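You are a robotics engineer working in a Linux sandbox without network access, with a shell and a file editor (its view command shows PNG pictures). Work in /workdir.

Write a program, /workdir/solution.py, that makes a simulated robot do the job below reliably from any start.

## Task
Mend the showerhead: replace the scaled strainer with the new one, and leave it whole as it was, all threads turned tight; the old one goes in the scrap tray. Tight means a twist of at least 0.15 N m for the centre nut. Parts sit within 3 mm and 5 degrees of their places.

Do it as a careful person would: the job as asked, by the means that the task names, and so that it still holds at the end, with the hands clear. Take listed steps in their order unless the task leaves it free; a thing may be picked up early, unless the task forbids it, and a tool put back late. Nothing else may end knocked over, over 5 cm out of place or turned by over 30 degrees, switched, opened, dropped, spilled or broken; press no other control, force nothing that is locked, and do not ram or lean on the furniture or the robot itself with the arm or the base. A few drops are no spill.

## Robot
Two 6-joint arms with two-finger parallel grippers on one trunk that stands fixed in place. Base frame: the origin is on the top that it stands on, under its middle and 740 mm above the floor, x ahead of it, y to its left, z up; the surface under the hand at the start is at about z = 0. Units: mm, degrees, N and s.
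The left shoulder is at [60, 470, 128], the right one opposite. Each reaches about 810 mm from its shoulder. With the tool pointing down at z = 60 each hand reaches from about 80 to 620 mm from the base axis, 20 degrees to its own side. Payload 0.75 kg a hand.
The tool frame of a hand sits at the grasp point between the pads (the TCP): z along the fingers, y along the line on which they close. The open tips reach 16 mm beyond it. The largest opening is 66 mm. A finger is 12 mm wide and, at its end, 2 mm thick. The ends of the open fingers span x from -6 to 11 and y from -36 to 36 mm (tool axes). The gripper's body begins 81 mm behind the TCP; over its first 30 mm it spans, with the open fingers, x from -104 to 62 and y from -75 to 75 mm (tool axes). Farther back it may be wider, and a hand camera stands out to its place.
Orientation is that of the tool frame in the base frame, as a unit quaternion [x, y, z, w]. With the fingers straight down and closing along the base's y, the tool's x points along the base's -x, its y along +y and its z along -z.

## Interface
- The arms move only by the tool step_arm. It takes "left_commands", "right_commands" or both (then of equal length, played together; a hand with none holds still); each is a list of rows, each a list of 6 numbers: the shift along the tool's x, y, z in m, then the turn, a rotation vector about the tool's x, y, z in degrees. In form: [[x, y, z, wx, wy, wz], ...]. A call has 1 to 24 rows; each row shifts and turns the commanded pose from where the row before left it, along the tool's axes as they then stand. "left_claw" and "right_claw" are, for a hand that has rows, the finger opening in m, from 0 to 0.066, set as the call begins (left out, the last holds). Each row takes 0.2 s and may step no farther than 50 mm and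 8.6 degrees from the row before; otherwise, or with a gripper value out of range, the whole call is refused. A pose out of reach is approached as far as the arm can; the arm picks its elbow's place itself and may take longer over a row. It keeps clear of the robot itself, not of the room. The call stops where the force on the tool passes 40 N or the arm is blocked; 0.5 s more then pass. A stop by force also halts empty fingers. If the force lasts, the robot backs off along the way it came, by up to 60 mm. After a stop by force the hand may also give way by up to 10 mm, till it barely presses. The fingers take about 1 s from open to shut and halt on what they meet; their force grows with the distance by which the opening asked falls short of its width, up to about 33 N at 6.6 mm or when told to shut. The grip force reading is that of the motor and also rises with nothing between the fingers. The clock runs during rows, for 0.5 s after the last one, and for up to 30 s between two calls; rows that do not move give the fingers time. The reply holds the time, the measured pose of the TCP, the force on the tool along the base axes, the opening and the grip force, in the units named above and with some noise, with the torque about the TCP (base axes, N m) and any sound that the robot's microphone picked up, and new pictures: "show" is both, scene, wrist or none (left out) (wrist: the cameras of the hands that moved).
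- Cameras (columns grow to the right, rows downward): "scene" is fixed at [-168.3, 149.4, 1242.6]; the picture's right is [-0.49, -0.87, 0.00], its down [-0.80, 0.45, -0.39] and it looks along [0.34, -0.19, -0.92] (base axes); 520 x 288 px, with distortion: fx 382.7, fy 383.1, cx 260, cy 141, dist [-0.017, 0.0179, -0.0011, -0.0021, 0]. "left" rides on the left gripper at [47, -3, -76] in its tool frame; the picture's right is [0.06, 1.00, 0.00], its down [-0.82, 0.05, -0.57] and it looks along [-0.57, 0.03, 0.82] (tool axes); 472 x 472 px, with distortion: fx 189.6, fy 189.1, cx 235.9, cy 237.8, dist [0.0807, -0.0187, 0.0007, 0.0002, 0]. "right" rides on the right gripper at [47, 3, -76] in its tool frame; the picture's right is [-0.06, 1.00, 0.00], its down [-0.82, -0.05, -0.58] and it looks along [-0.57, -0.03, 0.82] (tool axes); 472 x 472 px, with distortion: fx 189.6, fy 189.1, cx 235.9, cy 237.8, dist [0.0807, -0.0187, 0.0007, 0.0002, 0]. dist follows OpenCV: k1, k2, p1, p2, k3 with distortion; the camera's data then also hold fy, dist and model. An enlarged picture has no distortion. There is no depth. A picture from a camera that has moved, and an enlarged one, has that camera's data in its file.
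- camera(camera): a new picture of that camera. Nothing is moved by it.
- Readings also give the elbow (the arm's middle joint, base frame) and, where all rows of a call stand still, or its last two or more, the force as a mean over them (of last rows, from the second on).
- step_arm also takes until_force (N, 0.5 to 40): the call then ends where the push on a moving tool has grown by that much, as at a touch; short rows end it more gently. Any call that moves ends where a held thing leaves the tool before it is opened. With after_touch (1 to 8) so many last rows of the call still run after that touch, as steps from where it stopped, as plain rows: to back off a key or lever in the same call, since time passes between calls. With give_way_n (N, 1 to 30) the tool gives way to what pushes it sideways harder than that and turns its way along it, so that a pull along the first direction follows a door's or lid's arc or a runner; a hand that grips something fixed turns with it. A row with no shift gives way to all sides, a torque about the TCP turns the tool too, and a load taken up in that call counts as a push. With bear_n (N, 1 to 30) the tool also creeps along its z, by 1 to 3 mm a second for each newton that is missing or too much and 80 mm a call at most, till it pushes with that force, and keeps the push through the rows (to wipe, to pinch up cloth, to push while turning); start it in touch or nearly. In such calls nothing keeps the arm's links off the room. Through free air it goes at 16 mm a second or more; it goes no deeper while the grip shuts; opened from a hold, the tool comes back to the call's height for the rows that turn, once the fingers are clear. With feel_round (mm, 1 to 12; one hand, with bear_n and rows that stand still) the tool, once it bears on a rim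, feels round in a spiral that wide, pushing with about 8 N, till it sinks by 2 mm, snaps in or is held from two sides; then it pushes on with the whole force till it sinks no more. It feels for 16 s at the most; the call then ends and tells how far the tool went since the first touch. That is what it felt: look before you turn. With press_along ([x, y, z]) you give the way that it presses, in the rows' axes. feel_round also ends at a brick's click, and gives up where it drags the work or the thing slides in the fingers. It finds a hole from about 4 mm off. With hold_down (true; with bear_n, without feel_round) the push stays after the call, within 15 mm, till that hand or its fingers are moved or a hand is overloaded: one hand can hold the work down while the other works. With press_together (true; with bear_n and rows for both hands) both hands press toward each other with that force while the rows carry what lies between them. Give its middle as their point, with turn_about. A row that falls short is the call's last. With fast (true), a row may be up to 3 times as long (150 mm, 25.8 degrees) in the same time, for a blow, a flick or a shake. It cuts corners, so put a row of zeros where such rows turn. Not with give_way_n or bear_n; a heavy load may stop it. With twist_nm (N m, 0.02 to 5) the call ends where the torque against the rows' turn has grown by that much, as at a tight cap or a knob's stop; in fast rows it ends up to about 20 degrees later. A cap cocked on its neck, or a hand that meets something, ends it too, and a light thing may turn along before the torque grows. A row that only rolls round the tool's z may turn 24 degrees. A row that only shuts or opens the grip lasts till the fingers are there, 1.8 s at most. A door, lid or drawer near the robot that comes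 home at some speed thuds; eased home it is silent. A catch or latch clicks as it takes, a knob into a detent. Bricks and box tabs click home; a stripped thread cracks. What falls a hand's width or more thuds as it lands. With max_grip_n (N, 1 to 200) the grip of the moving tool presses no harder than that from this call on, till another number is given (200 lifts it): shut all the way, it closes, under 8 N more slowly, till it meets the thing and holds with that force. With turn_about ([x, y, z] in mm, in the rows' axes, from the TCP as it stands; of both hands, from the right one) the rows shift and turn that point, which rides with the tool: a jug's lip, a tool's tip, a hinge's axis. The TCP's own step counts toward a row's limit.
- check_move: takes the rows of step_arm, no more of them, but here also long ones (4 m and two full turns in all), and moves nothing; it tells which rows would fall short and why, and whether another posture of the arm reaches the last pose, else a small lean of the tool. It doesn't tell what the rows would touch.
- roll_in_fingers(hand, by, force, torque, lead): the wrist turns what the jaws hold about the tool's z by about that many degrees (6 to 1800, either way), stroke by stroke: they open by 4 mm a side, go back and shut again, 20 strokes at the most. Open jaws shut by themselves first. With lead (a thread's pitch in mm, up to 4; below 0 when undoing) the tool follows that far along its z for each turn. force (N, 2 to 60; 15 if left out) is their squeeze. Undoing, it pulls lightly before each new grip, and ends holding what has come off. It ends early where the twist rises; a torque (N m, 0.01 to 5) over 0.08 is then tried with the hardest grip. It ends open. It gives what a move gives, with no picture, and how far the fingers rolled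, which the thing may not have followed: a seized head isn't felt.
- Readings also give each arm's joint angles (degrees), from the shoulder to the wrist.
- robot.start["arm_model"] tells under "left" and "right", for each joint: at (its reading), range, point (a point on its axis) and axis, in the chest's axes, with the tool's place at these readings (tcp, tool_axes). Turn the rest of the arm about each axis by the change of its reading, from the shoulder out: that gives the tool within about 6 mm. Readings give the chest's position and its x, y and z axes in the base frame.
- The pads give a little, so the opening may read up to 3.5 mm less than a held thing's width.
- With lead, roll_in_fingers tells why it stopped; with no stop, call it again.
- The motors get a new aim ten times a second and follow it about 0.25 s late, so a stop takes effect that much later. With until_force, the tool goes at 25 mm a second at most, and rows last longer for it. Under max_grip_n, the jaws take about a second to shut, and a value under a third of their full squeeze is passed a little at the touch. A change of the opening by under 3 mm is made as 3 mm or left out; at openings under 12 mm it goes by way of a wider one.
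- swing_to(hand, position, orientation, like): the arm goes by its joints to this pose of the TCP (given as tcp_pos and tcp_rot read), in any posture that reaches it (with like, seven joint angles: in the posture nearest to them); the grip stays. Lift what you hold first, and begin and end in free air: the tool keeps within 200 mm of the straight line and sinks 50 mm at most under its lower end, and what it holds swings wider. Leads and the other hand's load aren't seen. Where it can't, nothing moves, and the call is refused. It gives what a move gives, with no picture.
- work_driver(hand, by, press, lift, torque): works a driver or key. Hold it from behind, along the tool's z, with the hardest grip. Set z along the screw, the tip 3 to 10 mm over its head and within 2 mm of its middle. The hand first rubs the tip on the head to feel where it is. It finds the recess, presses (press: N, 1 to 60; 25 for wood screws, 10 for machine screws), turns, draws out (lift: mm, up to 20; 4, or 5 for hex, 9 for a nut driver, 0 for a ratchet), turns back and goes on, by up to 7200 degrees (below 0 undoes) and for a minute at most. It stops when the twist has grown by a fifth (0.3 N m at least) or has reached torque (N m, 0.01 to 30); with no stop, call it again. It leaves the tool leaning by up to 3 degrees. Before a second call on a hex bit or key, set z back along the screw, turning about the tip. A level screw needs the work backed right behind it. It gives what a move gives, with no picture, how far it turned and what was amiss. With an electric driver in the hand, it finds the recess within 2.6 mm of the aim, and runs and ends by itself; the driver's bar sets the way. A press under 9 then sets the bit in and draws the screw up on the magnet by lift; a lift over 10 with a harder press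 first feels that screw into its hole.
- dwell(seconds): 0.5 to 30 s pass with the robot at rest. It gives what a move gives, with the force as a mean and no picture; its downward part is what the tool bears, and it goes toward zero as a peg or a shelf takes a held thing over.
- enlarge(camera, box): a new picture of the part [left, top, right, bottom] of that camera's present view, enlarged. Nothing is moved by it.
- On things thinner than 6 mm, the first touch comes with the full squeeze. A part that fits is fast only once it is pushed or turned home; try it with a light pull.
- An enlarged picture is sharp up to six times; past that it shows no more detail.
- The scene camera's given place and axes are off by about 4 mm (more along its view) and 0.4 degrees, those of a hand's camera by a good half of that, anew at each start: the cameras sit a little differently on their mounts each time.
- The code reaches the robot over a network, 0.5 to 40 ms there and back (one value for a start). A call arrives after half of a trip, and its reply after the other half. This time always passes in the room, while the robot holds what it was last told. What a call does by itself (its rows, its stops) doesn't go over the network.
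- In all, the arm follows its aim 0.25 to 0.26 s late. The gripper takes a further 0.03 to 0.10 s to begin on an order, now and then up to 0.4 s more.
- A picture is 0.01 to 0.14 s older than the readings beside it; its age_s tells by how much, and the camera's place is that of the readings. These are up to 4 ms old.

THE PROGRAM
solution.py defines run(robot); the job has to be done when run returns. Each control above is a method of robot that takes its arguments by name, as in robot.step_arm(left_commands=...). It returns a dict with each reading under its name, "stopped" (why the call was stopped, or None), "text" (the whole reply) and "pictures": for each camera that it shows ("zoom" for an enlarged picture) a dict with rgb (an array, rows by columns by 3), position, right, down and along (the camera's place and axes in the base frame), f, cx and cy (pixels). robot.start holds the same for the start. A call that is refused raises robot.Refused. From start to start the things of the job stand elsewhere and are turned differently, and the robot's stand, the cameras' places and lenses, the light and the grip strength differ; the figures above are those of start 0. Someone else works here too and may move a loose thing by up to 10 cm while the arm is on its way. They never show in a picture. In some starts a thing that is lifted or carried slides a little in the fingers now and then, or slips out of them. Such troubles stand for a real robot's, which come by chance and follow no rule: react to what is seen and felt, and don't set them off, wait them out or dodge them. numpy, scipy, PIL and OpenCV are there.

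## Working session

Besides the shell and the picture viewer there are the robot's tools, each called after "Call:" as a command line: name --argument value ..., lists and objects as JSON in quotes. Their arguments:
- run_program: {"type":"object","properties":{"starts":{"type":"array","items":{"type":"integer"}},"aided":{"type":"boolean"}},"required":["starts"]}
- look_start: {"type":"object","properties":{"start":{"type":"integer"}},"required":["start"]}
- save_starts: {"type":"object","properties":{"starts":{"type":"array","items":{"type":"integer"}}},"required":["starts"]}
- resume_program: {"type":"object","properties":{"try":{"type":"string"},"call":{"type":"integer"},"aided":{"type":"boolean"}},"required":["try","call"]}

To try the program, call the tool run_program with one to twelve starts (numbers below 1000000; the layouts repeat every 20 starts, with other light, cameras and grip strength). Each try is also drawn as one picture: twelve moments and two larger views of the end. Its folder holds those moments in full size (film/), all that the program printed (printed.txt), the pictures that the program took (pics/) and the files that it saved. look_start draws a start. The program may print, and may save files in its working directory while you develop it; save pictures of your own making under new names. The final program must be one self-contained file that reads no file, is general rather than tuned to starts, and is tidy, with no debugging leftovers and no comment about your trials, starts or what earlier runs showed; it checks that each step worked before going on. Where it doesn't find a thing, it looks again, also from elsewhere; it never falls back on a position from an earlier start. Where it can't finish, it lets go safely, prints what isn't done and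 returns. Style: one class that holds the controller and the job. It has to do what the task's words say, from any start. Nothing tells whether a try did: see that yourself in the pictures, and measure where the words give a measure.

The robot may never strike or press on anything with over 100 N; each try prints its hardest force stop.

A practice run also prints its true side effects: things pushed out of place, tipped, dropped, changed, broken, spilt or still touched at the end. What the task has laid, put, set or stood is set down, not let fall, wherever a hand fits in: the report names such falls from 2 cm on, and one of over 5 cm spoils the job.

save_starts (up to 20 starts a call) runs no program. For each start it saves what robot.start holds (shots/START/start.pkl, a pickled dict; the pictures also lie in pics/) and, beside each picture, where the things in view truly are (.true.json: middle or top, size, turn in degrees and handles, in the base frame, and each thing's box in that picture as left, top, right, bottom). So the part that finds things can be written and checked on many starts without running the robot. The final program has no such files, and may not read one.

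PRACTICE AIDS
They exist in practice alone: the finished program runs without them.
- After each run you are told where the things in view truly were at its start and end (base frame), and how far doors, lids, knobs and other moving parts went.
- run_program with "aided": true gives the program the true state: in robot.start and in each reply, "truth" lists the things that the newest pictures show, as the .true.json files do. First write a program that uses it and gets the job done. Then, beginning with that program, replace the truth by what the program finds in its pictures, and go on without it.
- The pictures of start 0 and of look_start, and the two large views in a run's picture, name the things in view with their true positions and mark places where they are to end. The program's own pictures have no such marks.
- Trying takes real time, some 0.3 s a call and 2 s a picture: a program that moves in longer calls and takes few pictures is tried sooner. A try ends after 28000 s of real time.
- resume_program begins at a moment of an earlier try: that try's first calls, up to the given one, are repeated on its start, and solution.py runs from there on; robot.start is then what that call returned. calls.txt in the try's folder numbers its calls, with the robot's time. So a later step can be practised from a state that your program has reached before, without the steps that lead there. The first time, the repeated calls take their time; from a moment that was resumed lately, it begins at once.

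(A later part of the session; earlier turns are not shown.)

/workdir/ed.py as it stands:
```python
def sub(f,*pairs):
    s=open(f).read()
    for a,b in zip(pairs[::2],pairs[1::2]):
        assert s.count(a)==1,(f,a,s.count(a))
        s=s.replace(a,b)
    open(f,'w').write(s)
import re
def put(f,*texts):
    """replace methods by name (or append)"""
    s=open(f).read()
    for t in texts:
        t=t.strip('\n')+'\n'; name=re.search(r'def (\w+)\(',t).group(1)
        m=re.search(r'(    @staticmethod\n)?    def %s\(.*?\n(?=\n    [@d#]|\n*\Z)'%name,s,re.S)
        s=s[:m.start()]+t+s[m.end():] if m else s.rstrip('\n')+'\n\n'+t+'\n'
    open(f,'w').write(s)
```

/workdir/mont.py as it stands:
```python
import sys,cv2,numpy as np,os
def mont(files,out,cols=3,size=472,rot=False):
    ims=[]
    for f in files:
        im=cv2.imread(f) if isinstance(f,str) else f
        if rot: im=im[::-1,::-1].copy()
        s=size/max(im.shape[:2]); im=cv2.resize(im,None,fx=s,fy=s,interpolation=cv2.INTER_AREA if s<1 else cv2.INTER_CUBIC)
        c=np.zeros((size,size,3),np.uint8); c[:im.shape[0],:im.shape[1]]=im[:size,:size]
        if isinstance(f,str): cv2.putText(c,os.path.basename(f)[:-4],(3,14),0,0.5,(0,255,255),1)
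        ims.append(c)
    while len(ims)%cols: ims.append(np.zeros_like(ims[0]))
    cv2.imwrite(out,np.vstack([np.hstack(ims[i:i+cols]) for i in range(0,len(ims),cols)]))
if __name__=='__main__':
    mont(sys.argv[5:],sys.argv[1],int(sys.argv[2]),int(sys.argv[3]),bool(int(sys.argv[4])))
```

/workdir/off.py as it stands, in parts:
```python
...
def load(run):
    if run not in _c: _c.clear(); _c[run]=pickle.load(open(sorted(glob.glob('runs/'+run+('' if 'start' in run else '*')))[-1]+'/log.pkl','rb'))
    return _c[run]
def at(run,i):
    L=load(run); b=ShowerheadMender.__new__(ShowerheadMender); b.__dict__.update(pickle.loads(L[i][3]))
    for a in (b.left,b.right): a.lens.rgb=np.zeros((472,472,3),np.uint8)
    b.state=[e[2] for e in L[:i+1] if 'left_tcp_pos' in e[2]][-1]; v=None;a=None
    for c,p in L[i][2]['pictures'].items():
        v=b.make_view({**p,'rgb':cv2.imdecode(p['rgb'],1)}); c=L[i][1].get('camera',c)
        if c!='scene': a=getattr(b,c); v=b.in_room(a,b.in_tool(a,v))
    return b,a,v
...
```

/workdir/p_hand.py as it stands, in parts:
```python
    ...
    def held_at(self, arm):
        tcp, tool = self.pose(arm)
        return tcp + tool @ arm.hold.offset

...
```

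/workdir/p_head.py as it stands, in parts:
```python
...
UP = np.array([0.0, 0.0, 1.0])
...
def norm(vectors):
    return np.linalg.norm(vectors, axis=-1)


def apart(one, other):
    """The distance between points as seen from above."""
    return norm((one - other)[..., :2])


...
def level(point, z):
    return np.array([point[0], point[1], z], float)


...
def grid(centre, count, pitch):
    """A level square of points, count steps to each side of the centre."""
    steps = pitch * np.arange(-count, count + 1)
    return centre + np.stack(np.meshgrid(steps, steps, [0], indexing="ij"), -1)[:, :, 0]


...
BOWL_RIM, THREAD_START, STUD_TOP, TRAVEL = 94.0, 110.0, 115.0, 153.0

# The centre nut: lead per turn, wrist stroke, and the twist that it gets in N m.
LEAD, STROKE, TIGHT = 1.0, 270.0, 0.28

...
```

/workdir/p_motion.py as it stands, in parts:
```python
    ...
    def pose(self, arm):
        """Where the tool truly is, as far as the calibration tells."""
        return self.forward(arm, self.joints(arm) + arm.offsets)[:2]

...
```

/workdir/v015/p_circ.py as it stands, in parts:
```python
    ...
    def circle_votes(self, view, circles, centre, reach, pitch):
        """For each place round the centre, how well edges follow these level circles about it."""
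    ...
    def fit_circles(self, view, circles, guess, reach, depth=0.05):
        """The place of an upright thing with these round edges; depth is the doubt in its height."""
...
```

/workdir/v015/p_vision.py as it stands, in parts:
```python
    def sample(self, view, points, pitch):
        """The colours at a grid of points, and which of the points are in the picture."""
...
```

View /workdir/pics/m.png

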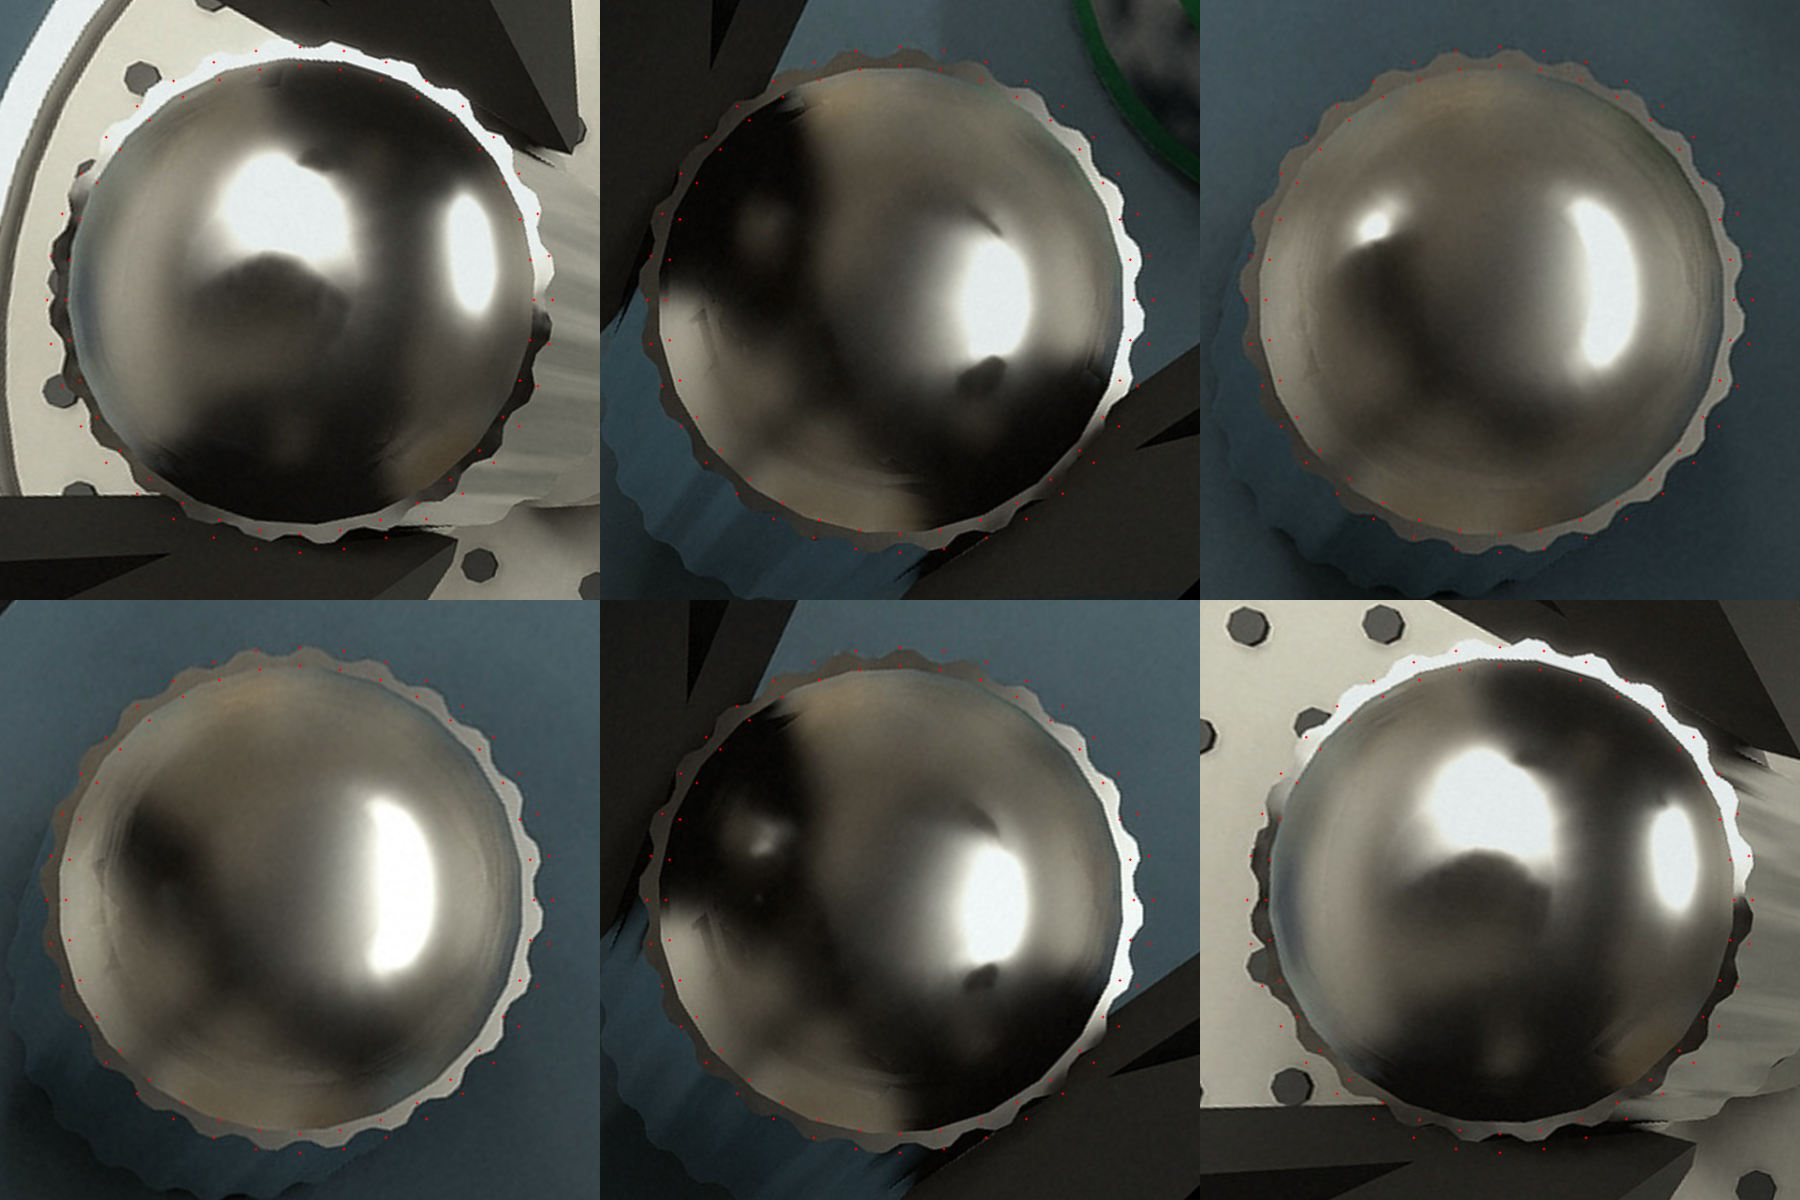

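```bash
cd /workdir && cat > t3.py <<'E'
from off import *
import time
def fit_nut(b,v,rough,depth,circles):
    ray=rough+14*UP-v.position; o=[]
    pitch=max(0.12,norm(ray)/v.focal[0])
    for dz in np.arange(-depth,depth+.1,.5):
        places,votes=b.circle_votes(v,circles,rough+ray*dz/ray[2],1.2,pitch)
        o.append((votes.max(),places.reshape(-1,3)[votes.argmax()]))
    return max(o,key=lambda x:x[0])
for run in ('020_start0','020_start1','020_start4','020_start9','020_start12','020_start7'):
    L=load(run)
    idx=[int(l.split()[0]) for l in open('runs/'+run+'/out.txt') if 'hold centre' in l or 'confirm centre' in l]
    for i in idx:
        b,a,v=at(run,i); tcp,tool=b.pose(a)
        g=b.held_at(a) if a.part else level(b.nut.place if b.nut.place is not None else at(run,i-1)[0].nut.place,11)
        s=b.fit_circles(v,[(12.8,14)],g,8,3); t=time.time()
        out=[]
        for C in ([(12.4,14),(13.2,14)],[(12.4,14),(13.0,14),(13.45,14)],[(12.4,14)]):
            sc,p=fit_nut(b,v,s.place,7,C); out+=[round(sc,2),tool.T@(p-tcp) if a.part else p]
        print(run,i,a.hold.offset if a.part else g,*out,round(time.time()-t,1))
E
python3 t3.py
cat > t4.py <<'E'
from off import *
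for run in ('020_start0','020_start1','020_start4','020_start9'):
    L=load(run); o=[]
    for i,(n,k,r,_) in enumerate(L):
        for h in ('left','right'):
            if k.get(h+'_claw')==0:
                z=[L[j][2][h+'_tcp_pos'][2] for j in (i-1,i,i+1)]; o.append('%.1f/%.1f'%(z[1]-z[0],z[2]-z[1]))
    print(run,*o)
E
python3 t4.py
```

```text
020_start0 199 [ 1.36 -0.   18.85] 0.6 [ 1.99  0.09 17.11] 0.49 [ 1.99  0.09 17.11] 0.76 [ 1.99  0.09 17.11] 7.3
020_start0 204 [ 0.72  0.   18.82] 0.6 [ 1.81  0.04 17.46] 0.51 [ 1.81  0.04 17.46] 0.74 [ 1.81  0.04 17.46] 9.0
020_start0 206 [ 0.78  0.   18.82] 0.61 [ 1.59 -0.24 17.93] 0.51 [ 1.59 -0.24 17.93] 0.81 [ 1.59 -0.24 17.93] 9.8
020_start0 212 [ 250.   -278.35   11.  ] 0.63 [ 249.4  -278.46   11.12] 0.54 [ 249.59 -278.5    10.62] 0.73 [ 249.59 -278.38   10.62] 8.4
020_start0 403 [ 248.96 -278.88   11.  ] 0.64 [ 249.28 -278.77   11.36] 0.55 [ 249.45 -278.82   10.86] 0.74 [ 249.45 -278.69   10.86] 8.3
020_start0 405 [ 248.5  -279.17   11.  ] 0.67 [ 249.2  -278.78   11.52] 0.57 [ 249.62 -278.7    10.52] 0.81 [ 249.41 -278.68   11.02] 9.1
020_start0 412 [ 0.31 -0.   16.71] 0.62 [ 0.06  0.01 16.54] 0.53 [ 0.06  0.01 16.54] 0.76 [-0.17 -0.13 17.04] 8.5
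020_start0 417 [ 0.44  0.   16.72] 0.59 [-0.15  0.35 16.08] 0.5 [-0.45  0.33 16.58] 0.76 [-0.15  0.35 16.08] 7.4
020_start0 421 [-0.34  0.   16.71] 0.6 [-0.17  0.15 16.48] 0.51 [-0.17  0.15 16.48] 0.8 [-0.17  0.15 16.48] 8.8
020_start1 160 [ 1.18 -0.   18.63] 0.66 [ 1.4   0.08 18.23] 0.56 [ 1.4   0.08 18.23] 0.85 [ 1.13  0.1  18.73] 9.4
020_start1 164 [ 1.23  0.   18.62] 0.6 [ 1.25 -0.23 18.43] 0.5 [ 1.25 -0.23 18.43] 0.82 [ 1.25 -0.23 18.43] 8.3
020_start1 166 [ 0.8   0.   18.64] 0.59 [ 1.09 -0.16 18.38] 0.49 [ 1.09 -0.16 18.38] 0.81 [ 1.09 -0.16 18.38] 9.5
020_start1 172 [306.49 252.02  11.  ] 0.56 [305.54 252.8   11.43] 0.47 [305.54 252.8   11.43] 0.72 [305.54 252.8   11.43] 7.6
020_start1 441 [305.62 252.49  11.  ] 0.49 [305.71 252.61  11.21] 0.43 [305.71 252.61  11.21] 0.59 [305.71 252.61  11.21] 8.2
020_start1 443 [305.73 252.28  11.  ] 0.6 [305.67 252.49  10.76] 0.51 [305.67 252.49  10.76] 0.79 [305.67 252.49  10.76] 8.7
020_start1 449 [-0.08  0.   17.16] 0.61 [-0.01  0.23 17.32] 0.52 [-0.01  0.23 17.32] 0.83 [-0.01  0.23 17.32] 8.9
020_start1 453 [-0.35  0.   17.18] 0.62 [ 0.33  0.04 16.95] 0.54 [ 0.33  0.04 16.95] 0.85 [ 0.33  0.04 16.95] 9.2
020_start1 457 [ 0.45  0.   17.18] 0.63 [-0.08 -0.13 17.15] 0.55 [-0.08 -0.13 17.15] 0.84 [-0.08 -0.13 17.15] 8.1
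020_start4 185 [ 1.39 -0.   17.23] 0.62 [ 1.19  0.2  17.13] 0.52 [ 1.48  0.21 16.64] 0.82 [ 1.48  0.21 16.64] 9.3
020_start4 189 [ 1.46  0.   17.22] 0.55 [ 1.85  0.09 16.93] 0.45 [ 1.85  0.09 16.93] 0.82 [ 1.85  0.09 16.93] 9.9
020_start4 193 [ 2.06  0.   17.25] 0.65 [ 2.13 -0.23 16.87] 0.55 [ 2.13 -0.23 16.87] 0.81 [ 1.87 -0.13 17.37] 9.7
020_start4 199 [ 390.09 -159.61   11.  ] 0.61 [ 390.25 -159.98   11.22] 0.53 [ 390.19 -159.79   10.72] 0.69 [ 390.32 -159.79   10.72] 8.6
020_start9 152 [ 0.73  0.   17.5 ] 0.64 [ 1.1   0.34 17.18] 0.54 [ 1.1   0.34 17.18] 0.84 [ 1.1   0.34 17.18] 8.6
020_start9 156 [ 1.12  0.   17.51] 0.59 [ 1.17 -0.2  17.17] 0.51 [ 1.17 -0.2  17.17] 0.79 [ 1.17 -0.2  17.17] 8.8
020_start9 158 [ 1.33  0.   17.53] 0.59 [ 0.95  0.03 17.17] 0.51 [ 0.95  0.03 17.17] 0.79 [ 0.95  0.03 17.17] 8.9
020_start9 165 [224.98 307.31  11.  ] 0.62 [224.3  307.52  11.5 ] 0.53 [224.3  307.52  11.5 ] 0.79 [224.3  307.52  11.5 ] 8.6
020_start9 370 [224.07 308.26  11.  ] 0.59 [224.3  307.61  11.84] 0.51 [224.3  307.61  11.84] 0.72 [224.3  307.61  11.84] 7.6
020_start9 372 [223.37 308.36  11.  ] 0.61 [224.39 307.49  11.65] 0.52 [224.39 307.49  11.65] 0.77 [224.39 307.49  11.65] 7.9
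020_start9 379 [ 0.17  0.   18.5 ] 0.61 [-1.03 -0.24 17.87] 0.53 [-1.03 -0.24 17.87] 0.77 [-1.03 -0.24 17.87] 8.8
020_start9 383 [-1.07  0.   18.51] 0.63 [-0.58  0.1  17.83] 0.53 [-0.29  0.08 17.33] 0.84 [-0.58  0.1  17.83] 9.1
020_start9 388 [-0.7   0.   18.53] 0.64 [-0.21 -0.02 17.74] 0.54 [-0.21 -0.02 17.74] 0.83 [-0.21 -0.02 17.74] 9.2
020_start12 166 [ 1.66 -0.   17.19] 0.63 [ 2.03 -0.23 16.29] 0.53 [ 2.03 -0.23 16.29] 0.85 [ 1.77 -0.09 16.79] 8.8
020_start12 170 [ 1.57  0.   17.16] 0.6 [ 1.9   0.3  17.26] 0.52 [ 1.9   0.3  17.26] 0.8 [ 1.9   0.3  17.26] 7.8
020_start12 172 [ 2.18  0.   17.18] 0.6 [ 1.54  0.07 16.89] 0.51 [ 1.54  0.07 16.89] 0.79 [ 1.54  0.07 16.89] 7.7
020_start12 178 [309.48 269.2   11.  ] 0.6 [309.82 269.43  10.7 ] 0.52 [309.82 269.43  10.7 ] 0.72 [309.82 269.43  10.7 ] 7.7
020_start7 229 [ 1.92 -0.   26.3 ] 0.5 [ 1.   -0.21 16.88] 0.46 [ 0.76 -0.57 17.38] 0.62 [ 1.   -0.21 16.88] 9.0
020_start7 233 [-5.23  0.   26.27] 0.66 [ 0.84  0.31 17.69] 0.62 [ 0.44  0.27 18.69] 0.71 [ 0.84  0.31 17.69] 9.5
020_start7 235 [-3.08  0.   26.26] 0.53 [-1.04  0.07 20.81] 0.54 [-0.93  0.38 20.31] 0.48 [-1.47 -0.1  20.31] 9.3
020_start7 242 [ 400.54 -110.61   11.  ] 0.72 [ 396.13 -104.45   10.91] 0.62 [ 396.42 -104.68    9.41] 0.86 [ 396.45 -104.65    9.91] 8.7
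020_start0 -0.8/0.0 -0.1/0.0 -0.8/0.0 -1.4/0.0 0.0/0.0 -0.2/0.0 -0.3/0.0 -1.1/0.0 -1.3/0.0 -1.9/0.0 0.0/0.0 -0.1/1.5 -2.5/0.1 -0.7/0.0 -1.2/0.1 -1.3/0.0 -0.8/0.0 -1.2/0.0 -1.3/0.0 -1.4/0.1 -0.5/0.0 -2.5/0.0 -1.3/0.0 -1.1/0.0 -2.9/0.1 -0.3/0.0
020_start1 -0.3/0.1 -1.3/0.0 -0.6/0.0 -0.8/0.1 -0.3/0.1 -0.3/-0.2 -0.7/0.1 -0.8/0.0 -0.6/0.0 -1.9/0.9 -0.1/0.4 0.0/0.0 -0.1/0.4 -2.1/-0.1 -0.4/0.0 -1.9/0.0 -0.5/0.2 -1.7/0.0 -1.2/0.0 -2.8/0.0 -3.4/0.1 -0.9/0.1 -1.2/0.1 -1.9/0.0 -1.6/0.1 -2.4/0.1 -1.2/0.1 -0.3/0.1
020_start4 -0.2/-0.1 -0.5/0.1 -1.5/0.1 -1.1/0.1 -1.7/0.1 -1.2/0.1 -1.0/0.1 -2.0/0.1 -0.7/0.0 -1.0/0.1 -2.4/0.1 -1.0/0.1 -1.9/0.3 -1.3/0.2 -0.5/0.1 -1.1/0.1
020_start9 -0.9/0.0 -0.9/0.0 -0.5/0.0 -1.4/0.0 -0.5/0.2 -2.1/0.0 -0.7/0.0 -0.3/-0.1 -0.3/0.0 -0.9/0.0 -2.0/-0.1 -0.7/0.0 -0.1/0.0 -0.9/-0.1 -0.8/0.0 -0.1/-0.1 -0.4/0.0 -2.7/-0.1 -1.7/0.0 -2.7/0.0 -2.2/0.0 -2.6/0.0 -2.5/0.0 -1.9/0.0 -1.8/0.0 -2.3/0.0
```

```bash
cd /workdir && cat > e1.py <<'E'
from ed import *
put('p_vision.py','''
    def fit_dome(self, view, rough):
        """Refine the place of the centre nut, height and all, by the sharp edge of its dome."""
        ray, options = rough + DOME[1] * UP - view.position, []
        for drop in range(-7, 8):
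            places, votes = self.circle_votes(view, [DOME], rough + ray * drop / ray[2], 1.2,
                                              max(0.12, norm(ray) / view.focal[0]))
            options.append([votes.max(), *places.reshape(-1, 3)[votes.argmax()]])
        options = np.array(options)
        return np.average(options[:, 1:], axis=0, weights=np.exp(40 * options[:, 0]))
''','''
    def stud_in(self, view, guess, reach):
        """The brass top of the stud if the view shows it near the guess, else None."""
        places = grid(level(guess, STUD_TOP), int(reach / 0.4), 0.4)
        colours, inside = self.sample(view, places, 0.4)
        brass = cv2.GaussianBlur((colours[..., :2].min(2) - colours[..., 2]) * inside, (0, 0), 3)
        if brass.max() < 35:
            return None
        seen = self.fit_circles(view, [(2, 0)], places.reshape(-1, 3)[brass.argmax()], 1.2)
        return seen if seen and seen.share > 0.45 else None
''')
sub('p_head.py','''# The centre nut: lead per turn, wrist stroke, and the twist that it gets in N m.
LEAD, STROKE, TIGHT = 1.0, 270.0, 0.28''','''# The centre nut: lead per turn, wrist stroke, the twist that it gets in N m, radius and height of its dome's edge.
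LEAD, STROKE, TIGHT, DOME = 1.0, 270.0, 0.28, (12.4, 14.0)''')
E
python3 e1.py; cat > t5.py <<'E'
from off import *
for run in ('020_start0','020_start1','020_start4','020_start9','020_start12','020_start7'):
    L=load(run)
    idx=[int(l.split()[0]) for l in open('runs/'+run+'/out.txt') if ' head <' in l]
    for i in idx:
        b,a,v=at(run,i)
        s=b.stud_in(v,b.head,50)
        places = grid(level(b.head, STUD_TOP), 125, 0.4)
        colours, inside = b.sample(v, places, 0.4)
        brass = cv2.GaussianBlur((colours[..., :2].min(2) - colours[..., 2]) * inside, (0, 0), 3)
        r=s and b.fit_circles(v,[(49,0),(52,0)],level(s.place,94),1.5)
        print(run,i,s and (s.place,round(s.share,2)),brass.max().round(),brass[apart(places,s.place)>25].max().round(),colours.reshape(-1,3)[brass.argmax()].round(),r and (r.place-s.place,round(r.share,2)))
E
python3 t5.py
```

```text
020_start0 218 (array([258.97, -39.62, 115.  ]), np.float64(0.61)) 77.0 16.0 [214. 163.  70.] (array([  0.67,   1.11, -21.08]), np.float64(0.32))
020_start0 246 (array([258.89, -39.53, 115.01]), np.float64(0.62)) 64.0 9.0 [190. 142.  62.] (array([  0.03,   0.14, -21.09]), np.float64(0.81))
020_start0 276 (array([259.01, -39.59, 115.  ]), np.float64(0.76)) 71.0 30.0 [245. 190. 104.] (array([  0.02,   0.12, -21.04]), np.float64(0.82))
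020_start0 303 (array([258.99, -39.45, 115.01]), np.float64(0.7)) 53.0 14.0 [215. 170.  98.] (array([ -0.03,   0.03, -21.07]), np.float64(0.83))
020_start0 342 (array([258.85, -39.66, 115.  ]), np.float64(0.86)) 72.0 15.0 [233. 180.  93.] (array([  0.1 ,   0.22, -21.16]), np.float64(0.78))
020_start0 370 (array([258.95, -39.61, 115.01]), np.float64(0.7)) 70.0 9.0 [209. 157.  67.] (array([  0.08,   0.18, -21.08]), np.float64(0.8))
020_start1 178 (array([316.58,  14.66, 115.01]), np.float64(0.71)) 62.0 20.0 [153. 120.  51.] (array([  0.78,  -1.08, -21.03]), np.float64(0.33))
020_start1 204 (array([316.69,  14.64, 115.01]), np.float64(0.62)) 59.0 8.0 [158. 126.  52.] (array([  0.08,  -0.1 , -21.25]), np.float64(0.82))
020_start1 216 (array([316.76,  14.82, 115.01]), np.float64(0.7)) 54.0 8.0 [145. 112.  46.] (array([  0.06,  -0.06, -21.24]), np.float64(0.84))
020_start1 253 (array([316.65,  14.73, 115.  ]), np.float64(0.82)) 62.0 29.0 [155. 123.  51.] (array([  0.03,  -0.09, -21.21]), np.float64(0.85))
020_start1 305 (array([316.73,  14.75, 115.01]), np.float64(0.7)) 55.0 16.0 [139. 109.  43.] (array([  0.03,  -0.03, -21.22]), np.float64(0.86))
020_start1 314 (array([316.75,  14.71, 115.01]), np.float64(0.71)) 58.0 17.0 [146. 115.  48.] (array([  0.05,  -0.06, -21.23]), np.float64(0.87))
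020_start1 351 (array([316.86,  14.61, 115.01]), np.float64(0.67)) 57.0 12.0 [144. 112.  47.] (array([  0.01,  -0.02, -21.17]), np.float64(0.83))
020_start1 388 (array([316.81,  14.7 , 115.01]), np.float64(0.62)) 57.0 12.0 [154. 122.  50.] (array([  0.02,  -0.04, -21.18]), np.float64(0.83))
020_start1 403 (array([316.63,  14.63, 115.01]), np.float64(0.74)) 54.0 11.0 [149. 117.  48.] (array([  0.62,  -0.94, -20.97]), np.float64(0.26))
020_start4 205 (array([369.1 , -54.08, 115.01]), np.float64(0.76)) 84.0 20.0 [224. 176.  78.] (array([  0.71,   0.95, -21.05]), np.float64(0.33))
020_start4 230 (array([369.37, -53.97, 115.01]), np.float64(0.64)) 74.0 9.0 [209. 166.  72.] (array([  0.18,   0.33, -21.14]), np.float64(0.62))
020_start4 257 (array([369.12, -53.93, 115.  ]), np.float64(0.98)) 80.0 32.0 [231. 181.  87.] (array([  0.14,   0.26, -21.12]), np.float64(0.76))
020_start4 281 (array([369.39, -53.83, 115.01]), np.float64(0.78)) 69.0 18.0 [225. 180.  93.] (array([ -0.01,   0.11, -21.07]), np.float64(0.76))
020_start4 317 (array([369.45, -53.61, 115.01]), np.float64(0.82)) 74.0 15.0 [224. 179.  86.] (array([ -0.05,   0.1 , -21.03]), np.float64(0.79))
020_start4 349 (array([369.3 , -53.84, 115.  ]), np.float64(0.69)) 72.0 10.0 [205. 161.  68.] (array([  0.07,   0.25, -21.14]), np.float64(0.77))
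020_start9 171 (array([218.12,  60.41, 115.01]), np.float64(0.69)) 55.0 7.0 [150. 117.  52.] (array([  0.78,  -1.07, -21.01]), np.float64(0.36))
020_start9 197 (array([218.32,  60.44, 115.01]), np.float64(0.62)) 59.0 5.0 [177. 139.  62.] (array([  0.62,  -0.88, -21.  ]), np.float64(0.32))
020_start9 229 (array([218.09,  60.37, 115.  ]), np.float64(0.88)) 59.0 20.0 [171. 133.  59.] (array([  0.03,   0.  , -21.06]), np.float64(0.9))
020_start9 285 (array([218.11,  60.31, 115.01]), np.float64(0.73)) 63.0 14.0 [186. 145.  68.] (array([ -0.01,   0.03, -21.11]), np.float64(0.9))
020_start9 314 (array([218.27,  60.36, 115.  ]), np.float64(0.72)) 66.0 9.0 [187. 144.  67.] (array([  0.05,  -0.06, -21.15]), np.float64(0.82))
020_start9 344 (array([218.2 ,  60.41, 115.  ]), np.float64(0.72)) 58.0 4.0 [173. 132.  59.] (array([  0.48,  -0.8 , -20.98]), np.float64(0.33))
020_start12 184 (array([335.83,  25.62, 115.01]), np.float64(0.68)) 86.0 14.0 [234. 191.  86.] (array([  0.55,  -0.74, -21.07]), np.float64(0.36))
020_start12 210 (array([335.7 ,  25.57, 115.  ]), np.float64(0.77)) 82.0 8.0 [240. 192.  87.] (array([  0.09,  -0.21, -21.09]), np.float64(0.72))
020_start12 243 (array([335.74,  25.34, 115.  ]), np.float64(0.93)) 85.0 28.0 [233. 184.  83.] (array([  0.01,  -0.09, -21.05]), np.float64(0.78))
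020_start12 307 (array([335.49,  25.56, 115.01]), np.float64(0.6)) 84.0 19.0 [242. 197.  92.] (array([  0.02,  -0.11, -21.13]), np.float64(0.84))
020_start12 336 (array([335.83,  25.65, 115.  ]), np.float64(0.8)) 79.0 13.0 [220. 174.  78.] (array([ -0.  ,  -0.1 , -21.07]), np.float64(0.77))
020_start12 365 (array([335.76,  25.77, 115.  ]), np.float64(0.89)) 76.0 8.0 [224. 178.  80.] (array([  0.05,  -0.14, -21.08]), np.float64(0.79))
020_start12 477 (array([335.84,  25.6 , 115.01]), np.float64(0.67)) 78.0 9.0 [231. 184.  84.] (array([  0.07,  -0.13, -21.18]), np.float64(0.74))
020_start12 584 (array([336.17,  25.12, 115.01]), np.float64(0.66)) 78.0 10.0 [233. 185.  83.] (array([  0.06,  -0.13, -21.11]), np.float64(0.73))
020_start12 620 (array([336.04,  25.21, 115.01]), np.float64(0.62)) 79.0 9.0 [233. 186.  82.] (array([  0.06,  -0.15, -21.07]), np.float64(0.71))
020_start7 248 (array([377.5 ,  -2.65, 115.01]), np.float64(0.72)) 65.0 2.0 [186. 152.  72.] (array([  0.4 ,   0.77, -21.03]), np.float64(0.29))
020_start7 272 (array([377.39,  -2.56, 115.  ]), np.float64(0.69)) 67.0 2.0 [190. 154.  73.] (array([  0.66,   1.22, -21.  ]), np.float64(0.24))
020_start7 291 (array([378.25,  -1.41, 115.01]), np.float64(0.77)) 73.0 2.0 [209. 171.  83.] (array([  0.49,   0.45, -21.  ]), np.float64(0.35))
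020_start7 306 (array([377.25,  -2.88, 115.01]), np.float64(0.67)) 75.0 2.0 [220. 178.  86.] (array([  0.46,   0.9 , -21.03]), np.float64(0.32))
020_start7 321 (array([377.51,  -2.72, 115.  ]), np.float64(0.67)) 65.0 3.0 [185. 150.  71.] (array([ -0.13,   0.2 , -20.98]), np.float64(0.51))
```

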